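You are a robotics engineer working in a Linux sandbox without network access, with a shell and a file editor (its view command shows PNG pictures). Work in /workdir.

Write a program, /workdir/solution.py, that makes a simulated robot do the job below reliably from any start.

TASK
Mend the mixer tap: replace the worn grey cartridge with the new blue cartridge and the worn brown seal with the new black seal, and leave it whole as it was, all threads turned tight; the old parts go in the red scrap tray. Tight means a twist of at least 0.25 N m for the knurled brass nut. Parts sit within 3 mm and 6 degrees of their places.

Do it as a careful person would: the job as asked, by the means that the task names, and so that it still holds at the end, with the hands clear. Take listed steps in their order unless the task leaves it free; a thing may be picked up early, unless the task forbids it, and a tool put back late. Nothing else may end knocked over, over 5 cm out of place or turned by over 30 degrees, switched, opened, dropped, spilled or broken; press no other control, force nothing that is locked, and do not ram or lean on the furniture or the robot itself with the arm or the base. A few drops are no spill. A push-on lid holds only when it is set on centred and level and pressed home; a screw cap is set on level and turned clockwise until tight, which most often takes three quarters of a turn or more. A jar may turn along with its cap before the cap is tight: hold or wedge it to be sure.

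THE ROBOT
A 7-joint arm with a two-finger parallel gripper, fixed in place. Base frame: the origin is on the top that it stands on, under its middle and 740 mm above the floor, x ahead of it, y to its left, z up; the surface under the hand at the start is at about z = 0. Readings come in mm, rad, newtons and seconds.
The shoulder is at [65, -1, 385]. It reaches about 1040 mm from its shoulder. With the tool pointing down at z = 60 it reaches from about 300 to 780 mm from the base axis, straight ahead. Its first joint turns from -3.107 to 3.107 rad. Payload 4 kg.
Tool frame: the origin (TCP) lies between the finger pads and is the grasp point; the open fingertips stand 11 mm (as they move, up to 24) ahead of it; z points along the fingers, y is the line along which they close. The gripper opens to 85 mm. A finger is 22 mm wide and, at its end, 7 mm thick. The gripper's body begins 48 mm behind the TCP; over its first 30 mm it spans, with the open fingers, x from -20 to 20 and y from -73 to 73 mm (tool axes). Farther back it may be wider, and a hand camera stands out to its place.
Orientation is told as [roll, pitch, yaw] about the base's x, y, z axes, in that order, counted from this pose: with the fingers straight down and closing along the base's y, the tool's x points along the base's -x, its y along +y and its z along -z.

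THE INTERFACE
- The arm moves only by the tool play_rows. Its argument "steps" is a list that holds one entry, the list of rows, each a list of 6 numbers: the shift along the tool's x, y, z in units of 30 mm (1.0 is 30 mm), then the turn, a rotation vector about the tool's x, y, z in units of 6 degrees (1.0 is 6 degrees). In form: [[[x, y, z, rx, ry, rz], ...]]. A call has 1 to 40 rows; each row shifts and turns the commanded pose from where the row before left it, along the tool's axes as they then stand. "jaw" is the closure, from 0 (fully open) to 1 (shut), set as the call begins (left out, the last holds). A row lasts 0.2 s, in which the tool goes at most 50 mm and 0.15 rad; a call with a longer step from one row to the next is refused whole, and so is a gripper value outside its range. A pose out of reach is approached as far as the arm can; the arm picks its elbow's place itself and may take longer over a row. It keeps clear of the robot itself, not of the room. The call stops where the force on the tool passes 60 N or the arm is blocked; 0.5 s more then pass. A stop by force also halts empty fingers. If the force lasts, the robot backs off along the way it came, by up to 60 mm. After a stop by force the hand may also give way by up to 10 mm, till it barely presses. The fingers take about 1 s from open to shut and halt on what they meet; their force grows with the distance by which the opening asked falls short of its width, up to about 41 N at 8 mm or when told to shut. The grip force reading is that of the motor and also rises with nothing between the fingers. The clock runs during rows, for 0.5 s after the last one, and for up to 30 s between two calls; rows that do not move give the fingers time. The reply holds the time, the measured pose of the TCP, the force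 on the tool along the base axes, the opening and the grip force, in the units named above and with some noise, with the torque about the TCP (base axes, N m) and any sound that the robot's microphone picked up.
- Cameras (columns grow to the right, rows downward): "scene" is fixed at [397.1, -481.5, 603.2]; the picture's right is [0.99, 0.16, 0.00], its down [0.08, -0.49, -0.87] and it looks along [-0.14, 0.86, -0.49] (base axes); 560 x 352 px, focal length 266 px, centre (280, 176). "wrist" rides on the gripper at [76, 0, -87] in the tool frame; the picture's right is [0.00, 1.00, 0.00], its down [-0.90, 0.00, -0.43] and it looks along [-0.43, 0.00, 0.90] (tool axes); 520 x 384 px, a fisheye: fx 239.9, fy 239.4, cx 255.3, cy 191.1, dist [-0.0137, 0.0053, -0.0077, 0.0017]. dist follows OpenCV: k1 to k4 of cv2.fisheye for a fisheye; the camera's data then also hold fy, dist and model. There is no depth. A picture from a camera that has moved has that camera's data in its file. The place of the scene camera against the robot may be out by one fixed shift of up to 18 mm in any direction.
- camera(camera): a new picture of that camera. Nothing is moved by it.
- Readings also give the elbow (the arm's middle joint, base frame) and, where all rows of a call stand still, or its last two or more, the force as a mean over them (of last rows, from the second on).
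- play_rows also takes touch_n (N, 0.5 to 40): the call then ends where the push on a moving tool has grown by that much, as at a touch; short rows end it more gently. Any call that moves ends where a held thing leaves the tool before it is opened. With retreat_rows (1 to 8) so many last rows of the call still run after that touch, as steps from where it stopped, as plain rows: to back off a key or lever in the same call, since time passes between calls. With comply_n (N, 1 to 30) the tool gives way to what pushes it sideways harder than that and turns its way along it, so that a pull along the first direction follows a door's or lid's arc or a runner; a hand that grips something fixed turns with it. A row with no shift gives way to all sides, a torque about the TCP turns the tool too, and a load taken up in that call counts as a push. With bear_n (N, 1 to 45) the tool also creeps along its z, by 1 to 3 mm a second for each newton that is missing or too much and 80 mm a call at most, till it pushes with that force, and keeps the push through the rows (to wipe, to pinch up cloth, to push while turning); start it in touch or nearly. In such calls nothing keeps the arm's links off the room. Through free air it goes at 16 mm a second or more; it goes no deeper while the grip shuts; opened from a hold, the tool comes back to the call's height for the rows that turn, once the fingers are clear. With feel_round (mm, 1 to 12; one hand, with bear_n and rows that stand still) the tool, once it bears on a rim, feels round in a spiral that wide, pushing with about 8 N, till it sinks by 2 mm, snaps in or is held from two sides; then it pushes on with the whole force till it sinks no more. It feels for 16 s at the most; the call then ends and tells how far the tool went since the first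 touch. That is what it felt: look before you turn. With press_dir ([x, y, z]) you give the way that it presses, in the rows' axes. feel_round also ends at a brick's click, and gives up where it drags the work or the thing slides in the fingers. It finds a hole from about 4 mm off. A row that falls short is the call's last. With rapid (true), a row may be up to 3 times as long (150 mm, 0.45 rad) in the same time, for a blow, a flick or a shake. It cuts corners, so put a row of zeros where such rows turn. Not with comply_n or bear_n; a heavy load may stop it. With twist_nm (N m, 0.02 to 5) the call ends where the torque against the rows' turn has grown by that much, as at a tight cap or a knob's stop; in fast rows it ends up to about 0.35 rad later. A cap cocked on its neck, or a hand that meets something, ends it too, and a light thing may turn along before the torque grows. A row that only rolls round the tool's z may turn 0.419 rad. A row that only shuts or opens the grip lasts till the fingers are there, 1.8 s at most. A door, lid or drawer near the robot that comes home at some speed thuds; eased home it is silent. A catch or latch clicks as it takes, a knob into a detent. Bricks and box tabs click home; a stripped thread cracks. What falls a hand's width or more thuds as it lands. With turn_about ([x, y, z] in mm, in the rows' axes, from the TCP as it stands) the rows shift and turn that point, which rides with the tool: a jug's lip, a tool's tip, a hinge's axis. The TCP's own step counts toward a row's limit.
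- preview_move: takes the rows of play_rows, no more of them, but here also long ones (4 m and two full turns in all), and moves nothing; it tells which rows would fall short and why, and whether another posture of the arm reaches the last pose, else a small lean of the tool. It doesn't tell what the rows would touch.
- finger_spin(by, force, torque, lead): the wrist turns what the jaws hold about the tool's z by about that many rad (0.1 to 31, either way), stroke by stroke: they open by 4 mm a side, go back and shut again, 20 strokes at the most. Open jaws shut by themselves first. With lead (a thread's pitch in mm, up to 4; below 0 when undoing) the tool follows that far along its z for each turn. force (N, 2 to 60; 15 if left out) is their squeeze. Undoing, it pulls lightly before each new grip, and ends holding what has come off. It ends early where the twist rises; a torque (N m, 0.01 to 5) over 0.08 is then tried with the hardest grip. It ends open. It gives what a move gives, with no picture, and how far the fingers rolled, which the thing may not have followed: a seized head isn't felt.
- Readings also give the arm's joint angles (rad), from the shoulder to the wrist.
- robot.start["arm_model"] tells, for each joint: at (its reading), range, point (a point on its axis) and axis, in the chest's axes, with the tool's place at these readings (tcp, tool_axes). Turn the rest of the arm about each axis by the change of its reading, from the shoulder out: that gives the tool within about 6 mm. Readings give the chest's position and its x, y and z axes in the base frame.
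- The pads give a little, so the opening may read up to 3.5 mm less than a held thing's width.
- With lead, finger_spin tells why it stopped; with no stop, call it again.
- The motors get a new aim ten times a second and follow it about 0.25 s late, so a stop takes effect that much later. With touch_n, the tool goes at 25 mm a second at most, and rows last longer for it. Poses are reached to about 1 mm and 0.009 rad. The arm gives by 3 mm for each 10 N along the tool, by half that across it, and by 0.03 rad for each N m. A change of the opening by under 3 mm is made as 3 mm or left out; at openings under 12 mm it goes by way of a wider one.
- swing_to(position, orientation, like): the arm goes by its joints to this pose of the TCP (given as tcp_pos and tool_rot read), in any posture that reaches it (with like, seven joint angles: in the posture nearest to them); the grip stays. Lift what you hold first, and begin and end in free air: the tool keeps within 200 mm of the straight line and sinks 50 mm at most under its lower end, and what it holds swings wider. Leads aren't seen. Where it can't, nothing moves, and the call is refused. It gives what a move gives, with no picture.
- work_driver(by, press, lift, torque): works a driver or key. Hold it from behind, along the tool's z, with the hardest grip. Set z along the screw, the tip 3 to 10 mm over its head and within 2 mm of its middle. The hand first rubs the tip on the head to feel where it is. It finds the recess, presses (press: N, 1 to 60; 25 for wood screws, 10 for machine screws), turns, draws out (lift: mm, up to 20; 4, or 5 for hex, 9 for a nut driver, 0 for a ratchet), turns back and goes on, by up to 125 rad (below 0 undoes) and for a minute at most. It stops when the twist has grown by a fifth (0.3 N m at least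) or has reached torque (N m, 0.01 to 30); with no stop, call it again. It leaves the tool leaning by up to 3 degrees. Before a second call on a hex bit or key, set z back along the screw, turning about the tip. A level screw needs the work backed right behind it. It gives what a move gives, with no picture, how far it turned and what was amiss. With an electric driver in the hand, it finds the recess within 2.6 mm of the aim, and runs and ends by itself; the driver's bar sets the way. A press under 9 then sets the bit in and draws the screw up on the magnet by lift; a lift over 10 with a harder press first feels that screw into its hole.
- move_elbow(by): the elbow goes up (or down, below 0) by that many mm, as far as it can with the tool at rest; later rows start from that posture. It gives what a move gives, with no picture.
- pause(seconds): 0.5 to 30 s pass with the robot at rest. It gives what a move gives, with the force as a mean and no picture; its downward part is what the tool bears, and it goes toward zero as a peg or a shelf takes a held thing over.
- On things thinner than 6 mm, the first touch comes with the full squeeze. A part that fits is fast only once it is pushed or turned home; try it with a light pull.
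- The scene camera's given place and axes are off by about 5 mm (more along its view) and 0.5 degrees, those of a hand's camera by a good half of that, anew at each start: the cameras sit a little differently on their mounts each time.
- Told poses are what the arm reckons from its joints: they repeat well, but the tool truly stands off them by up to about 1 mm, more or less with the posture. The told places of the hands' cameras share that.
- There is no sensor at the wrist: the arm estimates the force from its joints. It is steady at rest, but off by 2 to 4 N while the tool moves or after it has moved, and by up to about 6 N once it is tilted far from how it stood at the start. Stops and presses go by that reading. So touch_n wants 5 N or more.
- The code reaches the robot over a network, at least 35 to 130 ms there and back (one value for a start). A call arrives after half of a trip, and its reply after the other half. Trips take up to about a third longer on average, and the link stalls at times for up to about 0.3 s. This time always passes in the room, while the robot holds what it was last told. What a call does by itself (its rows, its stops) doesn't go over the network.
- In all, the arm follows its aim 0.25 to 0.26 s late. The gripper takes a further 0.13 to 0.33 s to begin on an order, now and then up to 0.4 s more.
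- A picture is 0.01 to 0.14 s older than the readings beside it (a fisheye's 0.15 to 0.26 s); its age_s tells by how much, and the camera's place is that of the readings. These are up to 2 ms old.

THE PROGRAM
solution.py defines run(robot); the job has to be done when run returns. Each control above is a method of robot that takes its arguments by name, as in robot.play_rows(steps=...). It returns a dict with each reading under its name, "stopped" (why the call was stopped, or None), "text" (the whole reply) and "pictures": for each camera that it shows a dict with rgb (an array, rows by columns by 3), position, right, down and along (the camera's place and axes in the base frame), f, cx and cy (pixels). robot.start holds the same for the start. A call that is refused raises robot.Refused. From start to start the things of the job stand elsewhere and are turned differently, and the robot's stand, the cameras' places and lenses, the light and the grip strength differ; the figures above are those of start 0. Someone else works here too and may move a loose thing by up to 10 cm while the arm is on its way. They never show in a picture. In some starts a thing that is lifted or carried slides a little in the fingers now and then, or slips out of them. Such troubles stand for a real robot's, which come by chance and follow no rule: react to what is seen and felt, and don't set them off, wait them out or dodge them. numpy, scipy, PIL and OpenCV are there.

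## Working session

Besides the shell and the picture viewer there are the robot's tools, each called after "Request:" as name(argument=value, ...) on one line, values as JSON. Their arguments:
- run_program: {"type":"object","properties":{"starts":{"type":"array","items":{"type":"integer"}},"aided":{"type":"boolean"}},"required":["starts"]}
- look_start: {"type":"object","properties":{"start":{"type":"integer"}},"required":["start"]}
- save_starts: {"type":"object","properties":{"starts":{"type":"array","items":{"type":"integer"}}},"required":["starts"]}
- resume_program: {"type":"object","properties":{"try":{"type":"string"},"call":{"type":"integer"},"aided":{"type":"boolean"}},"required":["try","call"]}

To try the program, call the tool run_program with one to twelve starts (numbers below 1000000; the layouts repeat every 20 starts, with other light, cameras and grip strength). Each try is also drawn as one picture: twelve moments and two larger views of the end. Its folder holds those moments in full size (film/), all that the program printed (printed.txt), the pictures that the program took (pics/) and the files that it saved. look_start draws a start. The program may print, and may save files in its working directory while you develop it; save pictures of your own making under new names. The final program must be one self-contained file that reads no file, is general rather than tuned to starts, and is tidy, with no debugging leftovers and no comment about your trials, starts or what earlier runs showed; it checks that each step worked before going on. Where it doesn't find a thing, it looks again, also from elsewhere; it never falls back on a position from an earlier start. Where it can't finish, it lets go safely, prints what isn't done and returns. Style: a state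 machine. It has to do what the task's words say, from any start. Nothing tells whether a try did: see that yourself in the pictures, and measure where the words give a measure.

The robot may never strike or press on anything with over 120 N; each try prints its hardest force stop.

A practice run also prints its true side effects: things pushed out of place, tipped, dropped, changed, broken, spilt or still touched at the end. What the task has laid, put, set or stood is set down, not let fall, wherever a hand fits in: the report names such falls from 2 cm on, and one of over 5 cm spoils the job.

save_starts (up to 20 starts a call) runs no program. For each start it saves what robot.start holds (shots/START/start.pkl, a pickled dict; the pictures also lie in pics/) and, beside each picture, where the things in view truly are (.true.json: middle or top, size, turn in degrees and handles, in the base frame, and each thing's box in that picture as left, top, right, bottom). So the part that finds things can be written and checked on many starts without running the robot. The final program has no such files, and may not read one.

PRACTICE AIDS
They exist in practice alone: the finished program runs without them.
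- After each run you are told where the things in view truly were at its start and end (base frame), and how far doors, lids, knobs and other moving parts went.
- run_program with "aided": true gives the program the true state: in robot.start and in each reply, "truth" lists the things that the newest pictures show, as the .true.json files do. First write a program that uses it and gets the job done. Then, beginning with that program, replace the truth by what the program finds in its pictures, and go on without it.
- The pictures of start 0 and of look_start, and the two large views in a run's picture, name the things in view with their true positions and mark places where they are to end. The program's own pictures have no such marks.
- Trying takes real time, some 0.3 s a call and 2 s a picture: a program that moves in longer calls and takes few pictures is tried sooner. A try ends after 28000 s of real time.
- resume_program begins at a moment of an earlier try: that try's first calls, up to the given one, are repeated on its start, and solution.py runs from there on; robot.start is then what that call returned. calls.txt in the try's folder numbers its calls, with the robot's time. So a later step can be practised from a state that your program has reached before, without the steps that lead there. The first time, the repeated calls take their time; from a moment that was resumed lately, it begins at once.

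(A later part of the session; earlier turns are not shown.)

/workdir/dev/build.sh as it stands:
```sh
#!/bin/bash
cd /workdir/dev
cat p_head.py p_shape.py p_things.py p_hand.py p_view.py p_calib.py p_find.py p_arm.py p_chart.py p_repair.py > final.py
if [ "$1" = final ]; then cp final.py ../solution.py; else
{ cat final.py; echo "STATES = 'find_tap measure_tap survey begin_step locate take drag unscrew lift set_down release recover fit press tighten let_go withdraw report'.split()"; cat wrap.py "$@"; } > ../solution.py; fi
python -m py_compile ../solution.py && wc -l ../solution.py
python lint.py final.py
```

```bash
cd /workdir/dev; cat p_arm.py; cat hook_resume.py; cat mkresume.py; head -30 ../runs/097_start447/log.txt | cut -c1-600
```

```text
# ---------------------------------------------------------------- the arm

SHOULDER = np.array([60.0, 0.0, 385.0])
UPPER_ARM, FOREARM = 420.5, 314.4
WRIST = 309.5               # how far the wrist lies behind the TCP
REACH = (252.0, 722.0)      # the wrist's least and greatest distance from the shoulder
BODY = 200.0                # how near the hand's camera may come to the base's axis
HIGH = 340.0                # a height at which the hand clears everything
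ROW = np.repeat([30.0, math.radians(6)], 3)     # the units of a row's six numbers


class Slipped(Exception):
    """The part has left the fingers."""


class Failed(Exception):
    """The job cannot go on."""


class Stuck(Failed):
    """The hand has not got to a pose."""


def attitude(yaw, lean=np.zeros(3)):
    """The tool's axes: fingers down at that yaw, then leaned by a level rotation vector."""
    return turn(lean) @ turn(yaw * Z) @ DOWN


def yaw_and_lean(tool):
    lean = turn_onto(-Z, tool[:3, 2])
    return heading(turn(-lean) @ -tool[:3, 0]), lean


def wrist_of(tool):
    return tool[:3, 3] - WRIST * tool[:3, 2] - SHOULDER


def twist_of(tool):
    """About the angle of the arm's last joint at that pose."""
    return wrap(yaw_and_lean(tool)[0] + math.pi - heading(wrist_of(tool)))


def in_reach(tool):
    """Whether the joints stay off their ends at that pose, and the hand off the robot's body."""
    wrist = wrist_of(tool)
    length = np.linalg.norm(wrist)
    if not REACH[0] <= length <= REACH[1] or math.hypot(*apply(tool, CAMERA)[:2]) < BODY:
        return False
    dip = math.acos((length ** 2 + FOREARM ** 2 - UPPER_ARM ** 2) / (2 * length * FOREARM))
    forearm = turn(dip * unit(np.cross(Z, wrist))) @ wrist
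    return angle_between(forearm, tool[:3, 2]) < 1.85 and abs(twist_of(tool)) < 2.7


def leaned_into_reach(tool):
    """The pose, leaned about its TCP as little as the arm needs to get there."""
    for _ in range(60):
        wrist = wrist_of(tool)
        length = np.linalg.norm(wrist)
        if REACH[0] <= length <= REACH[1]:
            break
        way = unit(np.cross(Z, wrist)) * (1 if length < REACH[0] else -1)
        tool = turned(tool, turn(0.01 * way), tool[:3, 3])
    return tool


def raised(tool):
    """The pose over that one at which the hand clears everything."""
    yaw, _ = yaw_and_lean(tool)
    return leaned_into_reach(frame([*tool[:2, 3], max(tool[2, 3], HIGH)], attitude(yaw)))


class Arm:
    """Moves the tool. It keeps the last reply and the pose that the tool was last told (aim)."""

    def __init__(self, robot):
        self.robot, self.reply = robot, robot.start
        self.aim = self.tool
        self.holding = False

    @property
    def tool(self):
        rotation = Rotation.from_euler("xyz", self.reply["tool_rot"]).as_matrix() @ DOWN
        return frame(self.reply["tcp_pos"], rotation)

    @property
    def height(self):
        return self.reply["tcp_pos"][2]

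    @property
    def askew(self):
        """How far the arm is from the posture with the elbow straight up."""
        joints = np.abs(self.reply["joint angles"])
        return max(joints[2], joints[4] / 3)

    @property
    def opening(self):
        return self.reply["width"]

    @property
    def stopped(self):
        return self.reply["stopped"] or ""

    def play(self, rows, **options):
        self.reply = self.robot.play_rows(steps=[np.asarray(rows, float).tolist()], **options)
        if self.holding and ("left the tool" in self.stopped or self.opening < 5):
            self.holding, self.aim = False, self.tool
            raise Slipped

    def line(self, start, goal, step, turn_step=0.14):
        """The poses on the straight way to the goal, turning the way that the last joint can."""
        (yaw, lean), (_, last_lean) = yaw_and_lean(start), yaw_and_lean(goal)
        joint = self.reply["joint angles"][6] if start is self.aim else 0.0
        swing = twist_of(goal) - joint - wrap(twist_of(start) - joint)
        swing += wrap(heading(wrist_of(goal)) - heading(wrist_of(start)))
        shift, leaning = (goal - start)[:3, 3], last_lean - lean
        count = max(np.linalg.norm(shift) / step, (abs(swing) + np.linalg.norm(leaning)) / turn_step)
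        return [frame(start[:3, 3] + share * shift, attitude(yaw + share * swing, lean + share * leaning))
                for share in spread(0, 1, 1 / max(count, 1))[1:]]

    def rows_through(self, poses):
        steps = [relative(a, b) for a, b in zip([self.aim, *poses], poses)]
        return [[*step[:3, 3], *Rotation.from_matrix(step[:3, :3]).as_rotvec()] / ROW for step in steps]

    def follow(self, poses, **options):
        """Go through the poses; the result tells whether the tool got to the last one."""
        for start in range(0, len(poses), 40):
            some = poses[start:start + 40]
            self.play(self.rows_through(some), **options)
            if self.stopped or "out of reach" in self.reply["text"]:
                way = unit((some[-1] - self.aim)[:3, 3])
                on_line = shifted(self.aim, way * (way @ (self.tool - self.aim)[:3, 3]))
                self.aim = on_line if "row's line" in self.stopped else self.tool
                return False
            self.aim = some[-1]
        return True

    def move(self, goal, step=30.0, **options):
        """Go straight to the goal; a part that is left behind on purpose does not end the move."""
        arrived = self.follow(self.line(self.aim, goal, step), **options)
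        if "left the tool" in self.stopped:
            arrived = self.follow(self.line(self.aim, goal, step), **options)
        return arrived

    def shift(self, shift, step=30.0, **options):
        return self.move(shifted(self.aim, shift), step, **options)

    def settle(self, goal, tolerance=0.9):
        """Go to the goal and take out what friction in the joints leaves over."""
        if not np.allclose(goal, self.aim, atol=1e-3):
            self.move(goal)
        for _ in range(4):
            miss = relative(goal, self.tool)
            angles = Rotation.from_matrix(miss[:3, :3]).as_rotvec()
            if np.abs(miss[:3, 3]).max() < tolerance and np.abs(angles).max() < 0.01:
                break
            self.aim = goal @ frame(0.8 * miss[:3, 3], turn(0.8 * angles))
            self.move(goal)

    def roll(self, angles, rise=0.0, **options):
        """Turn the downward tool anticlockwise, as seen from above, and lift it meanwhile."""
        self.play([[0, 0, -rise / len(angles), 0, 0, -angle] / ROW for angle in angles], **options)
        self.aim = self.tool if self.stopped else self.aim @ frame(-rise * Z, turn(-sum(angles) * Z))

    def feel_down(self, home, beyond):
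        """Go slowly down to a touch at the height home; one higher up counts once it is felt again."""
        for _ in range(4):
            before = self.height
            self.shift((home - beyond - self.aim[2, 3]) * Z, 3, touch_n=10)
            if not home + 1.5 < self.height < before - 1.5:
                break

    def bear(self, force, twists=(0, 0, 0), **options):
        """Push along the tool with that force, while it turns about its axis by these angles."""
        before = self.tool
        for _ in range(3):
            self.play([[0, 0, 0, 0, 0, twist] / ROW for twist in twists], bear_n=force, **options)
            if "left the tool" not in self.stopped:
                break
        self.aim = shifted(self.aim, (self.tool - before)[:3, 3])

    def ease_off(self):
        """Draw back till the tool barely presses."""
        for _ in range(3):
            push = -self.tool[:3, 2] @ self.reply["ft_force"]
            if push > 4:
                self.follow(self.line(self.aim, shifted(self.aim, -0.4 * push * self.aim[:3, 2]), 4))

    def jaws(self, opening, holding=False):
        self.holding = False
        self.play([[0] * 6], jaw=float(np.clip(1 - opening / WIDE_OPEN, 0, 1)))
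        self.holding = holding

    def can_follow(self, poses):
        steps = [np.asarray(self.rows_through(poses)).tolist()]
        return not self.robot.preview_move(steps=steps).get("would fall short")

    def swing(self, goal):
        """Go to the goal by the joints, ending with the elbow up, if the arm can."""
        like = [heading(wrist_of(goal)), 0.7, 0.0, 1.6, 0.0, 0.85, twist_of(goal)]
        orientation = Rotation.from_matrix(goal[:3, :3] @ DOWN).as_euler("xyz")
        try:
            self.reply = self.robot.swing_to(position=goal[:3, 3].tolist(),
                                             orientation=orientation.tolist(), like=like)
        except self.robot.Refused:
            return False
        self.aim = self.tool if self.stopped else goal
        return True

    def rise(self):
        """Go up to where the hand clears everything, first away from the body if that is in the way."""
        if not self.move(raised(self.aim)) and not self.stopped:
            self.shift(50 * level(heading(self.aim[:3, 3])), touch_n=10)
            self.move(raised(self.aim))

    def raise_elbow(self):
        """Bring the elbow back up after rolls have swung it aside, so that poses repeat well.

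        A wide swing takes the tool far off its place on the way, and so is made high up.
        """
        aim = self.aim
        if self.askew > 0.3:
            self.reply = self.robot.move_elbow(by=300)
        if self.askew > 0.4:
            if self.move(raised(aim)):
                self.swing(self.aim)
            self.move(aim)
        elif self.askew > 0.12:
            self.swing(aim)

    def picture(self):
        """A picture from the hand's camera, once the arm has come to rest."""
        self.play([[0] * 6])
        return self.robot.camera(camera="wrist")["pictures"]["wrist"]

import zlib, base64
S={'aim': [[-0.06410335065933975, -0.9979432651379766, 0.0, 513.5450922571018], [-0.9979432651379766, 0.06410335065933975, 0.0, 246.61467882754337], [0.0, 0.0, -1.0, 170.0], [0.0, 0.0, 0.0, 1.0]], 'mount': [-1.1351316060679237, 0.1648956868331357, 0.1720590831169502, 0.004346016271264566, -0.0020427482691805477, -0.0010930688220994306], 'white': [152.3085075257608, 155.23376287124034, 145.9544785400656], 'yaw': 1.5066489920826582, 'poses': [[[0.9979432651379766, 0.06410335065933893, 0.0, 513.5450922571018], [-0.06410335065933893, 0.9979432651379766, 0.0, 246.61467882754337], [0.0, 0.0, 1.0, 0.0], [0.0, 0.0, 0.0, 1.0]], [[-0.9984694076444776, -0.05530679884142722, 0.0, 707.2090230655792], [0.05530679884142723, -0.9984694076444774, 0.0, 213.95666640046886], [0.0, 0.0, 0.9999999999999999, 1.7763568394002505e-15], [0.0, 0.0, 0.0, 1.0]], [[-0.9748439134843565, -0.22288863663835434, 0.0, 291.5951336236449], [0.2228886366383543, -0.9748439134843565, 0.0, 242.73543665097813], [0.0, 0.0, 0.9999999999999998, 5.861977570020827e-14], [0.0, 0.0, 0.0, 1.0]], [[-0.8315691546964084, -0.5554212284001231, -3.283581216269152e-19, 410.5417611834706], [0.5554212284001232, -0.8315691546964081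, -3.8198877446001225e-18, 126.38036031315353], [-5.236316010169668e-18, -4.7106506451931624e-18, 1.0000000000000002, 1.7763568394002505e-15], [0.0, 0.0, 0.0, 1.0]], [[0.9998171973132399, -0.019119936106018615, 1.5481928263119153e-18, 605.263740190922], [0.01911993610601862, 0.9998171973132397, 2.568372120209003e-19, 100.64502201589578], [-3.1418305420713294e-18, -1.2157022323355214e-19, 1.0, 0.0], [0.0, 0.0, 0.0, 1.0]], [[-0.11848111143509826, 0.8774481061389017, -0.4648086135888172, 621.0887364799439], [-0.9921931239558548, -0.12296753770038885, 0.020779543946502547, 192.78875115847086], [-0.03892339923265959, 0.4636418938201745, 0.8851673080762849, 10.073664445944791], [0.0, 0.0, 0.0, 1.0]], [[0.9979432651379766, 0.06410335065933893, 0.0, 513.5450922571018], [-0.06410335065933893, 0.9979432651379766, 0.0, 246.61467882754337], [0.0, 0.0, 1.0, 91.0], [0.0, 0.0, 0.0, 1.0]], [[0.17048283965737732, 0.9853606453387292, -8.940913075925917e-17, 686.4491526852662], [-0.9853606453387294, 0.1704828396573773, -2.7259961376107516e-17, 226.8112268324775], [-3.029376297430208e-17, 4.0261088569142126e-17, 1.0, 4.0], [0.0, 0.0, 0.0, 1.0]], [[-0.9981208132553603, -0.06127676677549647, -1.462375529588745e-19, 725.8384022526534], [0.06127676677549647, -0.9981208132553603, -2.8530731229715276e-19, 203.57692136081465], [-1.1658261753602121e-19, -4.422724455094487e-19, 1.0000000000000002, 4.0], [0.0, 0.0, 0.0, 1.0]], [[0.9979432651379766, 0.06410335065933893, 0.0, 513.5450922571018], [-0.06410335065933893, 0.9979432651379766, 0.0, 246.61467882754337], [0.0, 0.0, 1.0, 53.0], [0.0, 0.0, 0.0, 1.0]], [[0.9979432651379766, 0.06410335065933893, 0.0, 513.5450922571018], [-0.06410335065933893, 0.9979432651379766, 0.0, 246.61467882754337], [0.0, 0.0, 1.0, 83.0], [0.0, 0.0, 0.0, 1.0]]], 'left': 5, 'call':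 557, 'placed': ['new seal', 'worn seal', 'worn cartridge', 'pressure ring', 'new cartridge']}
C=b'eNrsvQe8VNX1973G3qJJ8P37PvL6xMfuoyYoWEGKogIWrIiCigKxgQHFjl0DKigqRjSg2Lti70oUjD1Bjb0X1Fgx9ljetfeZM+fsc/Y5U+69cGfmu76fxD0z98zM53Jn/2at395rdyh0AAAAAAAAAAAAAAAAAAAAAAAAAAAAAAAAAAAAL79VflP4dWE5y691bO7h9wIA0DhzdfLqcOSOg9vpR8yr+a5eVvlVYZnC0pZldGzucZ9jOdQFAGCBqkb2XJ09L2dfHY7ccXA7/Yh5Nd/VSylLFpYoLG5ZQsfmHvc5lq7qHQMAQGurRvZcnZyXK7k6HLnj4Hb6EfNqvqsXUxYtLFJY2LKIjs097nMsnvOOyU0AAFpHNX6TM+9nz9XJebmSq8OROw5upx8xr+a7eiGlUJDCL2IQHZt73OdYOOcdk5sAALSOavwqZ97PnquT83IlV4cjdxzcTj9iXs139c/KT/Kj/Nfyo47NPe5zRKP0Oy6Xm6AmAABpfKqxZM68nz1XJ+flSq4OR+44uJ1+xLya7+oflO/lO/nW8p2OzT3uc/w35x2Xy03ISwAAkjnHr72qsWjOvJ89Vyfn5UquDkfuOLidfsS8mu/qb5Sv5Sv5j+UrHZt73Of4Nucdl8tN8lwe/ooAoBkzj+V0NlzKoxqFnHk/e65OzsuVXB2O3HFwO/2IeTXf1V8q8+QL+dzyhY7NPe5z/CfnHZfLTfJcnnBVMUoCAM2jHsvqHLikzolp1fgpZ97PnquT83IlV4cjdxzcTj9iXs139WfKp/KJfGz5RMfmHvc5Ps95x+VykzyXJ1xVjJIAQPPUrZbWGXAxnRHTqvF9zryfPVcn5+VKrg5H7ji4nX7EvJrv6n8rH8mH8oHlQx2be9zn+DjnHZfLTfJcnnBVsU9J+EsDgMasWy2hM+DCOh/+nFKNr3Pm/ey5OjkvV3J1OHLHwe30I+bVfFfPVd6X9+Rdy3s6Nve4z/FBzjsul5vkuTzhqmKfkvyaXAQAGrRutZBmHj/prPh9QjXm5cz72XN1cl6u5Opw5I6D2+lHzKv5rn5HeVvekjctb+nY3OM+x7s577hcbpLn8oSritNKspQqyHLkIQDQMHWrZWN1q190DvxB58SvE6rxac68nz1XJ+flSq4OR+44uJ1+xLya7+o3lNflNXnV8pqOzT3uc7yZ847L5SZ5Lk+4qjitJIvr75k8BAAaQz3CutVipbqVyTy+1pnxC0c1PsqZ97Pn6uS8XMnV4cgdB7fTj5hX8139ivKyvCQvWl7SsbnHfY5Xc95xudwkz+UJVxWnlWQR/T3H8xD+AgGgnutWSyXqVt/oPDhP58VPHdV4P2fez56rk/NyJVeHI3cc3E4/Yl7Nd/ULyr/keXnO8ryOzT3uc7yY847L5SZ5Lk+4qjipJD+rhMTzkGVREACo+7rVQk7dap7Ohp/o/PhBTDXezpn3s+fq5LxcydXhyB0Ht9OPmFfzXf2sMkf+Kf+w/FPH5h73OZ7LecflcpM8lydcVewqyfeqIT/F8pAl9bdPHQsAGqFu9UOpbvWpzoUf6dz4Xkw1Xs+Z97Pn6uS8XMnV4cgdB7fTj5hX8139jPK0PCVPWp7SsbnHfY5/5LzjcrlJnssTrip2leRrVed4HrKo/vapYwFAfdetfi7Vrb4s1q0+1DnxXZ0ho2zh5Zx5P3uuTs7LlVwdjtxxcDv9iHk139VPKI/LY/J3y2M6Nve4z/Fkzjsul5vkuTzhquK4knyhv9t4HiL6m6eOBQD1hb9u9U2pbvVvW7d6R+fF13WeDFXjXznzfvZcnZyXK7k6HLnj4Hb6EfNqvqsfVWbLLHnEMkvH5h73Of6e847L5SZ5Lk+4qjiuJJ+qMsfzEFPJiupYy1LHAoC6yD2WzqhbfRarW72ps+IrOkuGqjEnZ97PnquT83IlV4cjdxzcTj9iXs139cPK32SmPGSZqWNzj/scj+S843K5SZ7LE64qjpTkA/29fhLLQ0wWEtaxFivVsVAQAGjPvkegHtl1q7nFutVrOiu+qHPks0XVeDpn3s+eq5PzciVXhyN3HNxOP2JezXf1g8oDcr/cZ7lfx+Ye9zkeynnH5XKTPJcnXFUcKcl7+nuN5yFf6W/drWMtR<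 truncated 35539 characters >8Ih8XFKyYSov4z4zNCNhe8L9SZrv76FOvWBi9oHsPjAyx+ckbBfhLyXnyFsBu6jzMe3fv+X+4XJ5gi4S9GvDDuSq8NkmhnVZNTd82nkKQg5yWkzST6o51l/ANH1s2IkcFJyEdFC2PpDpIOE3jT5Vt4Lx3iSlYaPgvkW6zUfCI/JxScmGq7xsuGgmpyRsKNif5Pn+EHXqBROz/D4wvwPyfZm+7Aoz/XyfkU7E7FaYn+F//3Y4/3fDf/nQ6g/Cq1aFV/MT4Z2iP4eG3yH+NPxbODr8q3D/cLn6in98v7op7EC+GzOQK6v54ROOU5AZMQehJL3DsU6Aafr4oEPDXuSQqHHZ+hCmccJvGo0BLEyyL0nFNMehHOYTtdLHJSUbofKyEaKZnJKwvcH+JM/3h6lTL5iY7Ql3KLsDImb1x3YV+4xdE762ey/nZ9IeWusfH6r9Y0x4D8eH9/+I8C/hs+H3ihPCv49T4913q17dPdH9w+XaGhP0O6vbo4PcWN1QXR9+K6QUHaUg50WKRTnI9B6OhdL0w8O3yGHhN1FyEtKEbP0nTNJvGo0FLEyyL0nFNMehHOZTtdrHESUbqfIy2Uxuf0IcbG+W7w9Xp14wMft9uEPZAxAxvT+GXWW3Hr62Ry/nZ1K9Hf/wu++6XN2ZoC+JO5A7qtuqW6p/jS2s65QUhPYgRLFmZhwLpelHhu+QI8JehJyENDFbH84k/abReMDCJPuSVExzHMphxtRqH0eUbJTBy3gzuf0JcbBOYj9CSfz/yJys3EfcB+aDIN8fAmZa9uiFq+zew9eG9HJ+Jpf7h8vVlxN0Ilj3VfdWi6OD3FrdXC2s/iX2eGUKMifuQWbFLlbLsVCaPim4yGeCOk5COipbH8kk/abRYcbeJKdh48S+5WCYtBwcH8sfHwMbYxovk83k9ifEwTqJ/Ugl8f+QOVm5r7gPzF4g3x8GZlqG9MJVyDs6fG1YL+dnuPYK/3X7hv+Lj4VX5oDwSh4S3q3D3T9crj6QgDwcdiDLYgZyT7Wouqv6QZwDwSkIOchFMUn/64Rj4TR9cnVM+P5onIQ0KVv/OZP0m0ZHGHuTnIZNYPsW7DiUw4yv1T4+FjbGNF4mm8nNT5iDdRL7UUri/1FzslLeB2YfkO8PBzMtw4qu0slmOnxteC/nZ6SQfxwZ3s9jwm8TJ4Z/FdPC7xhnva27J7p/uFxbtn88UT0ediCUoT8QPrFLo4PYKcjcmINQkp5zLJmmHx9c5NjgI42TkCZn62OYpN80+jNjb5LTsIls34Idh3KYw2q1j4+HjTHMy1AzufkJc7BOYr8/TPz5uXL6ZaSyQxkBiJjWH9NayR3vIL42opfzM9JjNr9/+N0TXa4tN0F/rnom7kBWhE/p8ugg99cpyN1KCnJFpFiUg1yScSycpp9UTYk+0jgJ6bhsfSyT9JuOMAuT7EtSMc1xKIc5olb7OG6MYV6GmsnNT2OUyUk6Mhom/vzc/cT8i7ZDGQmIGO6P6a3kTjZDfG1kL+dnkMe4f7hcfSNBXxd3IKvDJ3NVZFiPhs8qpSD3GykI7UGIYs0THAul6acGF5kavjdaJyFNydYnMkm/6QizMMm+JBXTHIdymM/Uah/HjTHMy1AzuflprDI5SUdw4s/P5bTsk+oOZRQgYrg/preSR9Te8dFez88gjxkRzhsVvG90+D8aF161ieF1nRTeN/cPl6t7EnQiWC+HT+PayLCeCp/PldFBmhTkPpiCXB33IPNjFyvnWDhN/1x1evCRaYmTkKZm65OZpN90hFmYZF+SimmOQznMZ2u1j+PGGOZlqJnc/DRemZykIzjx5+dyUjZa3aHsL4iY1h/TW8lNNpPzNWt+BnsM9o/jwrs5NfxbmB7+bcx823dPdP9wubacBGRT+ARuiBnIi+EzuSZLQR5WUxBykGtikv4twbFQmv75oDPDN0bqJKTTsvU0Juk3J2eOgvYmxzIaxncu2HEoh/nLWs3jWmMM8zLUTG5+0iYn6QhO/Pm5nJTpO5TRgojh/pjVSm6ymU9mfM2an9E8ZvP7h9890eXaEvxjh/Bb24CYoW8Mv8etjyl6k4I8UUhBFsQchJJ0zrFQmn522Id8MfjIjMxJSNOz9RlM0m+mZY6C9iYnMhrGdy7YcSiHOaFW87jWGMO8DDWTm5+0yUk6ghN/fm5Oyg41digHZesD1f6Y1Upus5kxZkcAi1/Z/cPl6j6CRTuQbftt06+KLaxX6xTk+Z4UZAVMQchBiGJRDnI94FgoTT83uMiXqnOYk5BmZOuzmKTfnGGwMMm+JBXTHIdymL+q1TyuNcYwL0PN5OYnbXKSjuDEn59bmn0Zl1CwcYyI4f6Y1Upus5mxZkegtz20g7O7Xx0fXuF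T3D9crq26gzU4fOaIYfXv95sqT0FWGykIOQhRrIUKx5Jp+qywD/ly0PnMSUgzs/XZTNJvzjJYmGRfkoppjkM5zKm1+N6GN8YwL0PN5Gb/ok1O0hGc+PNzS7MvExIKNoERMdwfs1rJbTZzqNkR6F0P7UDoH6eH9/AL4d1/p3dPdP9wud5dhjWo38DwyUtTkJd7UpCnYAqyKO5Bbo9dLMSxUJo+O7jIV4K4k5DOy9bnMkm/OdtgYZJ9SSqmOQ7lMJ+rxfc2vDGGeRlqJjf7F21yko7gxJ+fW5p9mZhQsImMiOH+mNVKbrOZCRlhsyc2tR7aIdGHNrd/+N0TXa4tMQV5UU1ByEEWxySduliSY6E0/WthHzIn+Ih0EtKsbH0Bk/Sbcw0WJtmXpGKa41AO8/lafG/DG2OYl6FmcrN/0SYn6QhO/Pm5pdmXoxIKdhQjYrg/ZrWS22xmYkbY7IlNrYfW+dv9w+Xq7hRkYyEFWRpzEErSNY4l0/S/Cy5ycfAR6SSk2dn6QibpNxcYLEyyL0nFNMehHOaLtfjehjfGMC9DzeRT4uy9PjlJR3Diz88tzb5MSijYJEbEcH/MaiW32QxRtt7Mz1g9tOaq+O5X7h8u19aegmzbk4K8ClMQchCiWJSDLIEc67swTac8fW70EekkpIuy9Rwm6TcXGixMsi9JxTTHoRzmS7XOKTTGMC9DzeTTC5OTdAQn/vzc0uzL5ISCTWZEDPfHrFZym810KFt5fsbqobVX3fx3T3T/cLm2jBSkv5GCkIMQxVpmcCyUpn89uMi86jLoJKRLsvXFTNJv5hgsTLIvScU0x6Ec5su1zi80xjAvQ83kMwuTk3QEJ/783NLsy3EJBTuOETHcH7NayW0206Fs5fkZq4eWX9XvvutydZuDNCnIJpiCPB73IMtjF0vjWDhN/0b1j8FHLodOQpqbrS9lkn5zscHCJPuSVExzHMphvlKr1BjDvAw1k0uTk3QEJ/783NLsy5SEgk1hRAz3x6xWcpvNdChbeX7G6qEdkzXS3D9cru5LQXZQUxBykJUxSacuFuZY/wbT9G8HfauarzgJaV62voxJ+s2lBguT7EtSMc1xKIf5m1qlxhjmZVoz2ZqcpCM48efnlmZfpiYUbCojYrg/ZrWS22yGUzZrYlProR3LGmno7lfuHy5Xd6Ygz8QchJJ0zLF+GDmWTNOvDt8E3wk+cpXiJKQrsvXlTNJvLjNYmGRfkoppjkM5zN/WKjXGMC/TmsnW5CQdwYk/P7c0+3JaQsFOY0QM98esVnLrGpyyWRObWg/tRNFI29x3T3T/cLneXQdBKQg5CFEsykFWQY71o5pjoTT9uuAi11b/rDoJaX62/iaT9JvLDRYm2ZekYprjUA7z97VKjTHMy7RmsjU5SUdw4s/PLc2+TE8o2HRGxHB/zGolt67BKZs1san10E5mjbST/e67LlcfSEHIQYhirSlyLJmmLwjfAd8L0p2EdFW2vpJJ+s03DRYm2ZekYprjUA7zD7VKjTHMy7RmsjU5SUdw4s/PLc2+zEgo2AxGxHB/zGolt67BKZs1san10KaxRtq06EzuHy5XN6cgr8U9yLrYxdI51k/Cpxul6QvDN8CNQbqTkK7J1lczSb+50mBhkn1JKqY5DuUwX69VaoxhXqY1k63JSTqCE39+bmn2ZWZCwWYyIob7Y1YruXUNTtmsiU2th3ZG1khr2Bu6+5X7h8vVHSkIOciGmKRTFwtzrJ9FjoXSdMrTbw4+YjkJ6fpsfR2T9JurDRYm2ZekYprjUA7zjVqlxhjmZVoz2ZqcpCM48efnlmZfzkso2HmMiOH+mNVKbl2DUzZrYlProZ2VNdJa9uZ3T3S5ujUFqWIOQkk65lj/lXAsmab/IHz2b6tuDdKdhLQgW9/AJP3mOoOFSfYlqZjmOJTDfLtWqTGGeZnWTLYmJ+kITvz5uaXZl1kJBZvFiBjuj1mt5NY1OGWzJja1Hlp61Zy9uX+4XN04TUgUi3KQNyHH+p8ejvWfSpr+w/DJvzPsRe4wnIS0MFvfxCT95gaDhUn2JamY5jiUw3ynVqkxhnmZ1ky2JifpCE78+bml2ZfZCQWbzYgY7o9ZreTWNThlsyY2tR5aetWcvbl/uFzdloKQgxDFGlDgWP8dORZK0/89aHG1KDjJ3YaTkG7J1jczSb+5yWBhkn1JKqY5DuUw19YqNcYwL9OaydbkJB3BiT8/tzT7clFCwS5iRAz3x6xWcusanLJZE5taDy29Kmdv6O5X7h8u19a9B9kxdrF0jvVszbFwmv6joCVhL3JP9BLNSUi3Z+vbmKTf3GywMMm+JBXTHIdymO/VKjXGMC/TmsnW5CQdwYk/P7c0+3JJQsEuYUQM98esVnLrGpyyWRObWg8tvapkb373RJe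r+5J06mJhjvVCwrFQmn5/+Lz/JPzOSE5yn+EkpLuy9Z1M0m9uM1iYZF+SimmOQznMjbVKjTHMy7RmsjU5SUdw4s/PLc2+zE0o2FxGxHB/zGolt67BKZs1san10NKrIvbm/uFydZuDYI71Sg/H+kXkWDJNfzDsQ/4jaFl0kvsNJyEtztaLmKTf3GmwMMm+JBXTHIdymO/XKjXGMC/TmsnW5CQdwYk/P7c0+zIvoWDzGBHD/TGrldy6Bqds1sSm1kNLr6o1Cdw/XK7u5lhv9XCsl2qOhdL0R4KL/Cyo4yQPGE5CWpKt72WSfrPIYGGSfUkqpjkO5TC31io1xjAv05rJ1uQkHcGJPz+3NPtyRULBrmBEDPfHrFZy6xqcslkTm1oPLb2q3iTgd79y/3C5uo9jvZ70sWSa/ljYhzwaPumNkzxsOAlpabb+MZP0m3sNFibZl6RimuNQDnNHrVJjDPMyrZlsTU7SEZz483NLsy/zEwo2nxEx3B+zWsmta3DKZk1saj209KpWk8DvnuhydTPH6pdxLJSmrwwusiL4SOMkjxpOQlqWrX/KJP3mxwYLk+xLUjHNcSiHubtWqTGGeZnWTLYmJ+kITvz5uaXZl6sSCnYVI2K4P2a1klvX4JTNmtjUemjpVe0mgfuHy9WdHGt7xrFQmk55+pPRRxonWWE4CemhbP0gk/SbnxosTLIvScU0x6Ec5p5apcYY5mVaM9manKQjOPHn55ZmX65JKNg1jIjh/pjVSm5dg1M2a2JT66GlV7WbBPPdP1yuLnSQhmO9J+ljyTT92eAiT4dPeOskTxhOQlqerR9hkn7zoMHCJPuSVExzHMph7qtVaoxhXqY1k63JSTqCE39+bmn25fqEgl3PiBjuj1mt5NY1OGWzJja1Hlp6VbtJQGfkd79y/3C5uoNj7ZRwLJym/6JaE3xkdeIkTxlOQnosW/+cSfrNIwYLk+xLUjHNcSiHub9WqTGGeZnWTLYmJ+kITvz5uaXZlwUJBVvAiBjuj1mt5NY1OGWzJja1Hlp6VbtJ0Hlev3uiy9XdHAul6S8ErQ2f7dRJVhtOQlqZrR9nkn7zc4OFSfYlqZjmOJTDPFCr1BjDvExrJluTk3QEJ/783NLsy8KEgi1kRAz3x6xWcusanLJZE5taDy29qt0kaJ/X/cPl6laOhdP0l4LWhU926iTPG05CWpWtn2SSfvO4wcIk+5JUTHMcymEerlVqjGFepjWTrclJOoITf35uafblloSC3cKIGO6PWa3k1jU4ZbMmNrUeWnpVu0mQPq/7h8vVnRwLpemvBhd5pVrPnORFw0lIz2Trp5mk3zxpsDDJviQV0xyHcphHa5UaY5iXac1ka3KSjuDEn59bmn25PaFgtzMihvtjViu5dQ1O2ayJTa2Hll7VbhLkz9ve/cr9w+Xq5jT9jbAPeT1oA3OSlw0nIa3J1s8xSb952mBhkn1JKqY5DuUwK2qVGmOYl2nNZGtyko7gxJ+fW5p9uSuhYHcxIob7Y1YruXUNTtmsiU2th5Ze1W4S8Of1uye6XH0hTf9Ntal6K4g7yauGk5DWZutfMkm/ec5gYZJ9SSqmOQ7lME/UKjXGMC/TmsnW5CQdwYk/P7c0+7I4oWCLGRHD/TGrldy6Bqds1sSm1kNLr2o3CeTzun+4XN2epg8I+5D+/foBJ9loOAlpXbb+FZP0m18aLEyyL0nFNMehHOapWqXGGOZlWjPZmpykIzjx5+eWZl+WJBRsCSNiuD9mtZJb1+CUzZrY1Hpo6VXtJgF6XvcPl6u70/TtgotsG3xEOskmw0lI67P1r5mk3/zKYGGSfUkqpjkO5TCra5UaY5iXac1ka3KSjuDEn59bmn1ZmlCwpYyI4f6Y1UpOv71zymZNbGo9tPSqdpMAPe/SnrtfuX+4XN3HsShPHxh9RDpJf8NJSBuy9WtM0m9+bbAwyb4kFdMch3KY52uVGmOYl2nNZGtyko7gxJ+fW5p9WZZQsGWMiOH+mNVKzr+9U8pmTWxqPbT0qnaTAD3vsng3Z797osvVnbuQ9wcXGdxvEHSSbQ0nIb2Zrd9gkn7zmsHCJPuSVExzHMphXqxVaoxhXqY1k63JSTqCE39+bmn25aGEgj3EiBjuj1mt5PzbO6Vs1sSm1kNLr2o3CdDzPhTv5vyw+4fL1dV7EeQkOxhOQqqydefvVtJv3jBYmGRfkoppjkM5zMu1So0xzMu0ZrI1OUlHcOLPzy3NvixPKNhyRsRwf8xqJeff3illsyY2tR5aelW7SYCed3m8mzPt09w/XK6+5SSDDCchDcjW2zBJvyFpLEyyL0nFNMehHObVWqXGGOZlWjPZmpykIzjx5+eWZl8eSyjYY4yI4f6Y1UrOv71TymZNbGo9tPSqdpMAPe9j8W7OK6K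Ldu5+5f7hcvUNJ9nZcBLSdtn6vUzSb7YxWJhkX5KKaY5DOczGWqXGGOZlWjPZmpykIzjx5+eWZl9WJhRsJSNiuD9mtZLzb++UslkTm1oPLb2q3SRAz7sy3s35iR7H9bsnulzuJAOjdszWA5mk37zXYGGSfUkqpjkO5TCbapUaY5iXac1ka3KSjuDEn59bmn1ZlVCwVYyI4f6Y1UrOv71TymZNbGo9tPSqdpMAPe+qeDfnp2rHfTa8Bu4fLpc7Cel92Xowk/SbgQYLk+xLUjHNcSiH6V+r1BjDvExrJluTk3QEJ/783NLsyzMJBXuGETHcH7Nayfm3d0rZrIlNrYeWXtVuEqDn7bjG6tpxyXNfCK+P+4fL5Xq7fjPYYGGSfUkqpjkO5TDb1io1xjAv05rJ1uQkHcGJPz+3NPuyJqFgaxgRw/0xq5Wcf3unlM2a2NR6aOlV7SYBet7GNTqOS567Lrw2r4RX1v3D5XJtLhYm2ZekYprjUA6zQ61SYwzzMq2ZbE1O0hGc+PNzS7MvaxMKtpYRMdwfs1rJ+bd3StmsiU2th5Ze1W4SoOdtXKPjuC9Fx30lvEYbw+vrd090uVybb2+Ssy9JxTTHoRxmUK1SYwzzMq2ZbE1O0hGc+PNzS7Mv6xIKto4RMdwfs1rJ+bd3StmsiU2th5Ze1W4SoOdtXWN9vC8nOe7r4RV6K7zC/cP74v7hcrneXcehHGbnWqXGGOZlWjPZmpykIzjx5+eWZl/WJxRsPSNiuD9mtZLzb++UslkTm1oPLb2q3SRAz9u6xoZ4X86N8fXYFOx5m/AKbxfem53cP1wu11bSGMO8TGsmW5OTdAQn/vzc0uzLhoSCbWBEDPfHrFZy/u2dUjZrYlProaVXtZsE6HlT13grem7ntRsQXtftw6u+U3iPPP1wuVxbR2MM8zKtmWxNTtIRnPjzc0uzL28mFOxNRsRwf8xqJeff3illsyY2tR5aelW7SYCeN3eNftFxB0RutX14fQf55KDL5eraZrI1OUlHcOLPzy3NvrQ7lDTf76xwf8xqJeff3illsyY2tR5aelW7SYCeN3eN90TH7bx2xK3cPVwuV1/kYJ3EHif+/NzS7MuAhIINYEQM98esVnL+7Z1SNmtiU+uhpVe1mwToeXPX2D467o7xDmvOrVwuV9/dn+ysfgPyc0uzL9slFGw7RsRwf8xqJeff3illsyY2tR5aelW7SYCel7vGoPq1852Hy+VybZ7dzECQ7+8Ic33LVXg2wymbNbGp9dDSq9pNAvS83DV8z+FyuVybdzczGOT774O5vuUqPJvhlM2a2NR6aOlV7SYBel53DZfL5dqy+mNWKzn/9k4pmzWxqfXQ0qvaTQL9eV0ul8u1ZbtKb7KZd74zen+hSeCu4XK5XK7N1SRwuVwul8vlcrlcLpfL5XK5XC6Xy+VyuVwul8vlcrlcLpfL5XK5XC6Xy+VyuVwuTf8LCB0+Ig=='
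def run(robot):
    P = Proxy(robot); P.start = dict(robot.pause(seconds=0.5)); P.start['pictures'] = robot.camera(camera='wrist')['pictures']; G['n'] = S['call'] + 2
    R = G['job'] = Repair(P); b = R.bench
    b.mount, b.white, b.yaw = np.array(S['mount']), np.array(S['white']), S['yaw']
    for t, q in zip((b.tap, b.scrap_tray, b.spares_tray, *b.parts), S['poses']): t.pose = None if q is None else np.array(q)
    b.clutter = Chart(b.tap.place); b.clutter.heights = np.frombuffer(zlib.decompress(base64.b64decode(C)), np.uint16).reshape(800, 800).astype(np.float32)
    R.steps = R.steps[len(R.steps) - S['left']:][:NSTEPS]; R.placed = {p for p in b.parts if p.name in S['placed']}
    if 'aim' in S: R.arm.aim = np.array(S['aim'])
    R.find_tap = lambda: R.tighten; R.held = frame([0, 0, 7 + fingertips(45)], DOWN); R.arm.holding = True; R.grip = Grip(R.arm.tool, 16 * Z, 45, Z)
    try: R.run()
    except Exception: print(traceback.format_exc()); raise
    builtins.print('left', len(R.steps))
NSTEPS = 1
import sys,pickle,zlib,base64,numpy as np
from tools import load
d,left=sys.argv[1],int(sys.argv[2]); S=load(f'../runs/{d}/state{left}.pkl')
S={k:(v.tolist() if isinstance(v,(np.ndarray,np.floating)) else v) for k,v in S.items()}; S['poses']=[None if p is None else p.tolist() for p in S['poses']]
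c=base64.b64encode(zlib.compress(np.load(f'../runs/{d}/clutter.npy').tobytes(),9))
open('hook_resume.py','w').write(f'''
import zlib, base64
S={S!r}
C={c!r}
def run(robot):
    P = Proxy(robot); P.start = dict(robot.pause(seconds=0.5)); P.start['pictures'] = robot.camera(camera='wrist')['pictures']; G['n'] = S['call'] + 2
    R = G['job'] = Repair(P); b = R.bench
    b.mount, b.white, b.yaw = np.array(S['mount']), np.array(S['white']), S['yaw']
    for t, q in zip((b.tap, b.scrap_tray, b.spares_tray, *b.parts), S['poses']): t.pose = None if q is None else np.array(q)
    b.clutter = Chart(b.tap.place); b.clutter.heights = np.frombuffer(zlib.decompress(base64.b64decode(C)), np.uint16).reshape(800, 800).astype(np.float32)
    R.steps = R.steps[len(R.steps) - S['left']:][:NSTEPS]; R.placed = {{p for p in b.parts if p.name in S['placed']}}
    if 'aim' in S: R.arm.aim = np.array(S['aim'])
    R.find_tap = lambda: R.begin_step
    try: R.run()
    except Exception: print(traceback.format_exc()); raise
    builtins.print('left', len(R.steps))
NSTEPS = {sys.argv[3] if len(sys.argv)>3 else 99}
'''); print('resume at call',S['call'])
TIGHTEN [nut] call 559 t 878.0
    .560 play_ 1 {'jaw': 0.31} t 879.4 [  0.9  -1.4 107. ] L0.1 F [-0.7, -0.5, 0.8] Tz 0.15 w 59.1 q [ 0.2  0.7 -2. ] 
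    .561 play_ 8  t 882.5 [  1.6  -1.  106.4] L0.2 F [-1.8, -1.7, -1.3] Tz 0.09 w 59.1 q [-0.9  1.   0.3] 
FORCESTOP clock: 884.1; tcp_pos: [517.9, 247.5, 77.0]; tool_rot: [0.028, 0.016, -1.635]; ft_force: [-2.6, -3.0, 3.6]; ft_torque: [0.05, -0.01, 0.2]; width: 59.5; finger_force: 0.2; joint angles: [0.016, 1.127, -0.867, 1.606, 1.065, 0.909, 0.213]; elbow: [438.1, -2.0, 570.1]; joints allow a turn about the tool's z of: [4.887, -2.967]; chest position: [-0.0, 0.1, 384.8]; chest axes: [[1.0, 0.0, 0.0001], [0.0, 1.0, 0.0], [-0.0001, 0.0, 1.0]]; stops so far: 1, the hardest at 71 N; stopped in row 3: the force on the tool passed its limit at 71 N (the readings are from after the stop); the commanded
    .562 play_ 3  t 884.1 [ 4.3  1.2 77. ] L1.8 F [-2.6, -3.0, 3.6] Tz 0.2 w 59.5 q [-0.9  0.9  0.2] stopped in row 3: the force on the tool passed its limit at 71 N (the 
    .563 play_ 1  t 884.8 [ 0.5  0.  98.3] L0.3 F [-0.6, -1.2, -2.0] Tz 0.2 w 59.1 q [-0.9  1.   0.3] 
    .564 play_ 1  t 885.5 [  0.2  -0.4 103.9] L0.2 F [-1.4, -1.4, -1.6] Tz 0.13 w 59.1 q [-0.9  1.   0.3] 
    .565 play_ 1 {'jaw': 1.0} t 887.4 [  0.3  -0.4 103.7] L0.3 F [-1.2, -1.4, -1.6] Tz 0.09 w 44.1 q [-0.9  1.   0.3] 
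    .566 play_ 6 {'twist_nm': 0.39} t 889.1 [  0.4  -0.3 103.2] L0.2 F [-1.2, -2.7, 0.7] Tz 0.14 w 44.1 q [-0.2  0.7 -0.7] 
    .567 play_ 1 {'jaw': 0.31} t 890.3 [  0.3  -0.3 103.1] L0.2 F [-1.2, -2.9, -1.3] Tz 0.13 w 59.1 q [-0.2  0.7 -0.7] 
    .568 play_ 4  t 892.8 [ -0.7   0.3 102.5] L0.2 F [-1.8, -3.0, -0.7] Tz 0.2 w 59.1 q [-0.8  0.9  0.3] 
    .569 play_ 1  t 893.5 [ -0.5   0.4 102.7] L0.2 F [-1.7, -3.1, -0.7] Tz 0.2 w 59.1 q [-0.8  0.9  0.3] 
    .570 play_ 1  t 894.2 [ -0.4   0.3 103.5] L0.2 F [-2.1, -2.7, -1.0] Tz 0.14 w 59.1 q [-0.8  0.9  0.3] 
    .571 play_ 1 {'jaw': 1.0} t 896.1 [  0.1   0.1 104. ] L0.2 F [-2.0, -1.8, -0.2] Tz 0.12 w 44.1 q [-0.8  0.9  0.3] 
    .572 play_ 11 {'twist_nm': 0.39} t 899.1 [  0.4  -0.5 101.7] L0.2 F [1.1, -1.9, -0.4] Tz 0.15 w 44.1 q [ 0.2  0.7 -1.9] 
    .573 play_ 1 {'jaw': 0.31} t 900.4 [  0.1  -0.5 102.8] L0.2 F [0.8, -1.6, -0.7] Tz 0.22 w 59.1 q [ 0.2  0.7 -1.9] 
    .574 play_ 8  t 903.4 [  0.5  -0.2 103. ] L0.3 F [-1.1, -0.6, -1.4] Tz 0.2 w 59.1 q [-0.9  1.   0.3] 
    .575 play_ 1  t 904.1 [ -0.   -0.1 102.6] L0.2 F [-1.1, -0.8, -1.0] Tz 0.22 w 59.1 q [-0.9  1.   0.3] 
    .576 play_ 1 {'jaw': 1.0} t 905.9 [  0.1  -0.2 103.2] L0.3 F [-1.0, -0.5, -1.5] Tz 0.19 w 44.1 q [-0.9  1.   0.3] 
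    .577 play_ 11 {'twist_nm': 0.39} t 908.9 [  0.3  -0.1 102.2] L0.2 F [1.5, -1.7, 0.5] Tz 0.08 w 44.1 q [ 0.1  0.7 -2. ] 
    .578 play_ 1 {'jaw': 0.31} t 910.1 [  0.3  -0.1 102.3] L0.2 F [-0.3, -1.6, 0.3] Tz 0.11 w 59.1 q [ 0.1  0.7 -2. ] 
    .579 play_ 8  t 913.0 [  1.1   0.1 102.3] L0.2 F [-0.2, -2.0, 0.4] Tz 0.15 w 59.1 q [-0.9  1.   0.3] 
    .580 play_ 1  t 913.8 [  0.4  -0.2 102.8] L0.2 F [-0.7, -2.0, 0.0] Tz 0.16 w 59.1 q [-0.9  1.   0.3] 
    .581 play_ 1 {'jaw': 1.0} t 915.8 [  0.4  -0.2 102.8] L0.2 F [-0.8, -2.0, 0.2] Tz 0.11 w 44.1 q [-0.9  1.   0.3] 
    .582 play_ 11 {'twist_nm': 0.39} t 918.8 [  0.3  -0.1 101.8] L0.2 F [-1.9, -2.1, -0.5] Tz 0.13 w 44.1 q [ 0.2  0.7 -2. ] 
    .583 play_ 1 {'jaw': 0.31} t 920.1 [  0.3   0.  101.8] L0.2 F [-1.8, -1.9, -0.5] Tz 0.15 w 59.1 q [ 0.2  0.7 -2. ] 
    .584 play_ 8  t 923.1 [  0.4  -0.4 101.9] L0.2 F [-1.0, -0.4, -0.9] Tz 0.2 w 59.1 q [-0.9  1.   0.3] 
    .585 play_ 1  t 923.9 [  0.2  -0.4 101.8] L0.1 F [-0.9, -0.3, -0.8] Tz 0.12 w 59.1 q [-0.9  1.   0.3] 
    .586 play_ 1 {'jaw': 1.0} t 925.7 [  0.4  -0.4 101.9] L0.2 F [-1.1, -0.4, -0.7] Tz 0.16 w 44.1 q [-0.9  1.   0.3] 
    .587 play_ 11 {'twist_nm': 0.39} t 928.7 [  0.1   0.4 100.8] L0.3 F [-1.9, -1.0, 1.6] Tz 0.02 w 44.1 q [ 0.2  0.7 -2. ] 
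```

```bash
cd /workdir/dev; ./build.sh; cat wrap.py | head -120; cat s.py
```

```text
2099 ../solution.py
unused globals set()
unused attrs set()
long lines []


# ======== development wrapper
import builtins, traceback, pickle, time, sys
_log = open('log.txt', 'w')
def print(*a): builtins.print(*a, file=_log, flush=True)
np.set_printoptions(precision=1, suppress=True, linewidth=200)
G = dict(n=0, pic=0, truth={})
class Proxy:
    def __init__(s, r): s.r = r; s.start = r.start; s.Refused = r.Refused
    def __getattr__(s, name):
        def call(**kw):
            G['n'] += 1
            rep = getattr(s.r, name)(**kw)
            for t in rep.get('truth') or []: G['truth'][t['name']] = t
            so = [l for l in rep['text'].split('\n') if l.startswith('stops so')]
            if so and so != G.get('so'): G['so'] = so; builtins.print('STOP at call', G['n'], name, so); print('FORCESTOP', rep['text'].replace('\n', '; '))
            if name == 'camera':
                R = G['job']; a = R.arm; d = dict(rep['pictures']['wrist']); d.update(tcp=a.reply['tcp_pos'], rot=a.reply['tool_rot'], width=a.opening, truth=rep.get('truth'), mount=R.bench.mount, white=R.bench.white, tap=R.bench.tap.pose)
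                pickle.dump(d, open(f'p{G["n"]}.pkl', 'wb')); G['pic'] = G['n']
                for t in rep.get('truth') or []:
                    if R.steps and R.bench.clutter is not None and t['name'] == TN.get(R.part.name, R.part.name): print('    T', apply(np.linalg.inv(R.bench.tap.pose), t['centre']), 'tilt', t['tilt'], 'yaw', t['yaw'], t['foot_top_z'])
            elif name == 'preview_move': print('      preview', repr(rep.get('would fall short'))[:150])
            else:
                extra = [l for l in rep['text'].split('\n') if not l.startswith(('clock', 'tcp_pos', 'tool_rot', 'ft_', 'width', 'finger_force', 'elbow', 'chest', 'mean force', 'joint', 'stops so'))]
                opts = {k: (round(v, 2) if isinstance(v, float) else v) for k, v in kw.items() if k not in ('steps', 'like', 'position', 'orientation')}
                T = G['job'].bench.tap.pose; p = np.array(rep['tcp_pos']); p = p if T is None else apply(np.linalg.inv(T), p)
                print(f'    .{G["n"]} {name[:5]}', len(kw['steps'][0]) if 'steps' in kw else '', opts or '', 't', rep['clock'], p, f"L{math.degrees(math.hypot(*rep['tool_rot'][:2])):.1f}", 'F', rep['ft_force'], 'Tz', rep['ft_torque'][2], 'w', rep['width'], 'q', np.array(rep['joint angles'])[[2, 5, 6]], ' | '.join(x[:70] for x in extra))
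            return rep
        return call
def short(x):
    T = G['job'].bench.tap.pose
    if isinstance(x, np.ndarray) and x.shape == (4, 4):
        y = x if T is None else relative(T, x)
        return f'<{y[:3, 3]} tilt {math.degrees(tilt_of(y)):.0f} yaw {math.degrees(heading(y[:3, 0])):.0f}>'
    if isinstance(x, (tuple, list)): return '(' + ' '.join(short(y) for y in x if not isinstance(y, (View, list))) + ')'
    if isinstance(x, (float, np.floating)): return f'{x:.2f}'
    if isinstance(x, Thing): return x.name
    if isinstance(x, Grip): return f'Grip{short(x.tool)} w{x.width}+{x.play} up{x.up}'
    if isinstance(x, np.ndarray): return str(x.round(2).tolist())
    return '' if isinstance(x, (View, Bench, Repair)) else str(x)
def spy(owner, name, args=slice(0, 0)):
    f = owner[name] if isinstance(owner, dict) else getattr(owner, name)
    def g(*a, **k):
        t0 = time.process_time(); r = f(*a, **k); print(f'  {name}{short(a[args])} -> {short(r)} p{G["pic"]} {time.process_time() - t0:.1f}s'); return r
    owner.__setitem__(name, g) if isinstance(owner, dict) else setattr(owner, name, g)
for n in ('examine', 'examine_tap', 'follow'): spy(Bench, n, slice(1, 2))
_bare = Bench.is_bare
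def _is_bare(s, view, tool):
    points = apply(tool, np.vstack([s.load, hand_points(round(s.arm.opening + PLAY))])); pixels = view.project(np.unique(np.round(points[points[:, 2] < 40] / 3) * [3, 3, 0], axis=0))
    r = _bare(s, view, tool); print(f"  is_bare {r} {sample(view.open - view.mask('green', 'red'), pixels).mean():.2f} open {sample(view.open, pixels).mean():.2f} p{G['pic']}"); return r
Bench.is_bare = _is_bare
for n in ('is_seated', 'choose_grip'): spy(Repair, n)
for n in ('fit_in_hand', 'calibrate'): spy(globals(), n)
_lk = likeness
def likeness(thing, views, pose):
    r = _lk(thing, views, pose); who = sys._getframe(1).f_code.co_name
    if who in ('is_seated', 'take'): print(f'   L[{who}] {thing.name} {r:.2f} {short(pose)}')
    return r
TN = {'handle': 'mixer handle', 'shroud': 'chrome shroud', 'nut': 'knurled brass nut', 'worn seal': 'worn brown seal', 'worn cartridge': 'worn grey cartridge', 'new cartridge': 'new blue cartridge', 'new seal': 'new black seal'}
def state_spy(name):
    f = getattr(Repair, name)
    def g(s):
        print(f'{name.upper()} [{s.part.name if s.steps else ""}] call {G["n"]} t {s.arm.reply["clock"]}')
        if name == 'begin_step': pickle.dump({k: v for k, v in dict(aim=s.arm.aim, mount=s.bench.mount, white=s.bench.white, yaw=s.bench.yaw, poses=[t.pose for t in (s.bench.tap, s.bench.scrap_tray, s.bench.spares_tray, *s.bench.parts)], left=len(s.steps), call=G['n'], placed=[p.name for p in s.placed]).items()}, open(f'state{len(s.steps)}.pkl', 'wb'))
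        if 'HOOK' in globals():
            r = HOOK(s, name)
            if r: return r
        try: r = f(s)
        except (Failed, Slipped): raise
        except Exception: print(traceback.format_exc()); raise
        if name == 'survey':
            print('  survey', *[f'{t.name} {short(t.pose)}' for t in (s.bench.scrap_tray, s.bench.spares_tray, *s.bench.parts[-2:])]); np.save('clutter.npy', s.bench.clutter.heights.astype(np.uint16))
        if name == 'locate' and s.steps and s.part.pose is not None and r == s.take and (t := G['truth'].get(TN.get(s.part.name, s.part.name))):
            print('  truth - mine', np.array(t['centre']) - s.part.place, 'tilt', t['tilt'], 'yaw', t['yaw'], round(math.degrees(heading(s.part.pose[:3, 0]))))
        return r
    setattr(Repair, name, g)
for n in STATES: state_spy(n)
def run(robot):
    G['job'] = Repair(Proxy(robot))
    try: G['job'].run()
    except Exception: print(traceback.format_exc()); builtins.print('crash', traceback.format_exc()[-300:]); raise
    builtins.print('left', len(G['job'].steps))
import sys,re,glob
for d in sorted(glob.glob(f'../runs/{sys.argv[1]}_start*'),key=lambda d:int(d.split('start')[1])):
    if len(sys.argv)>2 and d.split('start')[1] not in sys.argv[2:]: continue
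    out=[];cur='';L=open(d+'/log.txt').read().split('\n')
    for l in L:
        m=re.match(r'([A-Z_]+) \[(.*)\] call (\d+)',l)
        if m:
            if m[1]=='BEGIN_STEP': out.append(cur); cur=f'{m[2]}@{m[3]}:'
            elif m[1] not in('LOCATE','RELEASE','LIFT'): cur+=' '+m[1][:5].lower()+(f'@{m[3]}' if m[1]=='RECOVER' else '')
        elif l.startswith('  examine'): cur+=' e'+('t' if 'examine_tap' in l else '')+re.search(r'-> \(-?0?([\d.]+)',l)[1]
        elif 'is_bare False' in l: cur+=' !bare'
        elif 'FORCED' in l: cur+=' DROP'
        elif 'is_seated() -> False' in l: cur+=' !seat'
        elif l.startswith(('Stopped','Not done')) or re.match(r'\w*Error',l): cur+=' **'+l[:70]
    out.append(cur)
    print('==',d[8:],L[-2][:40])
    for c in out:
        if c.count('take')>1 or c.count(' e')>2 or '**' in c or '!' in c or 'recov' in c or c.count('find')>1: print('  ',c[:int(420)]+(' ...'+c[-130:] if len(c)>420 else ''))
```

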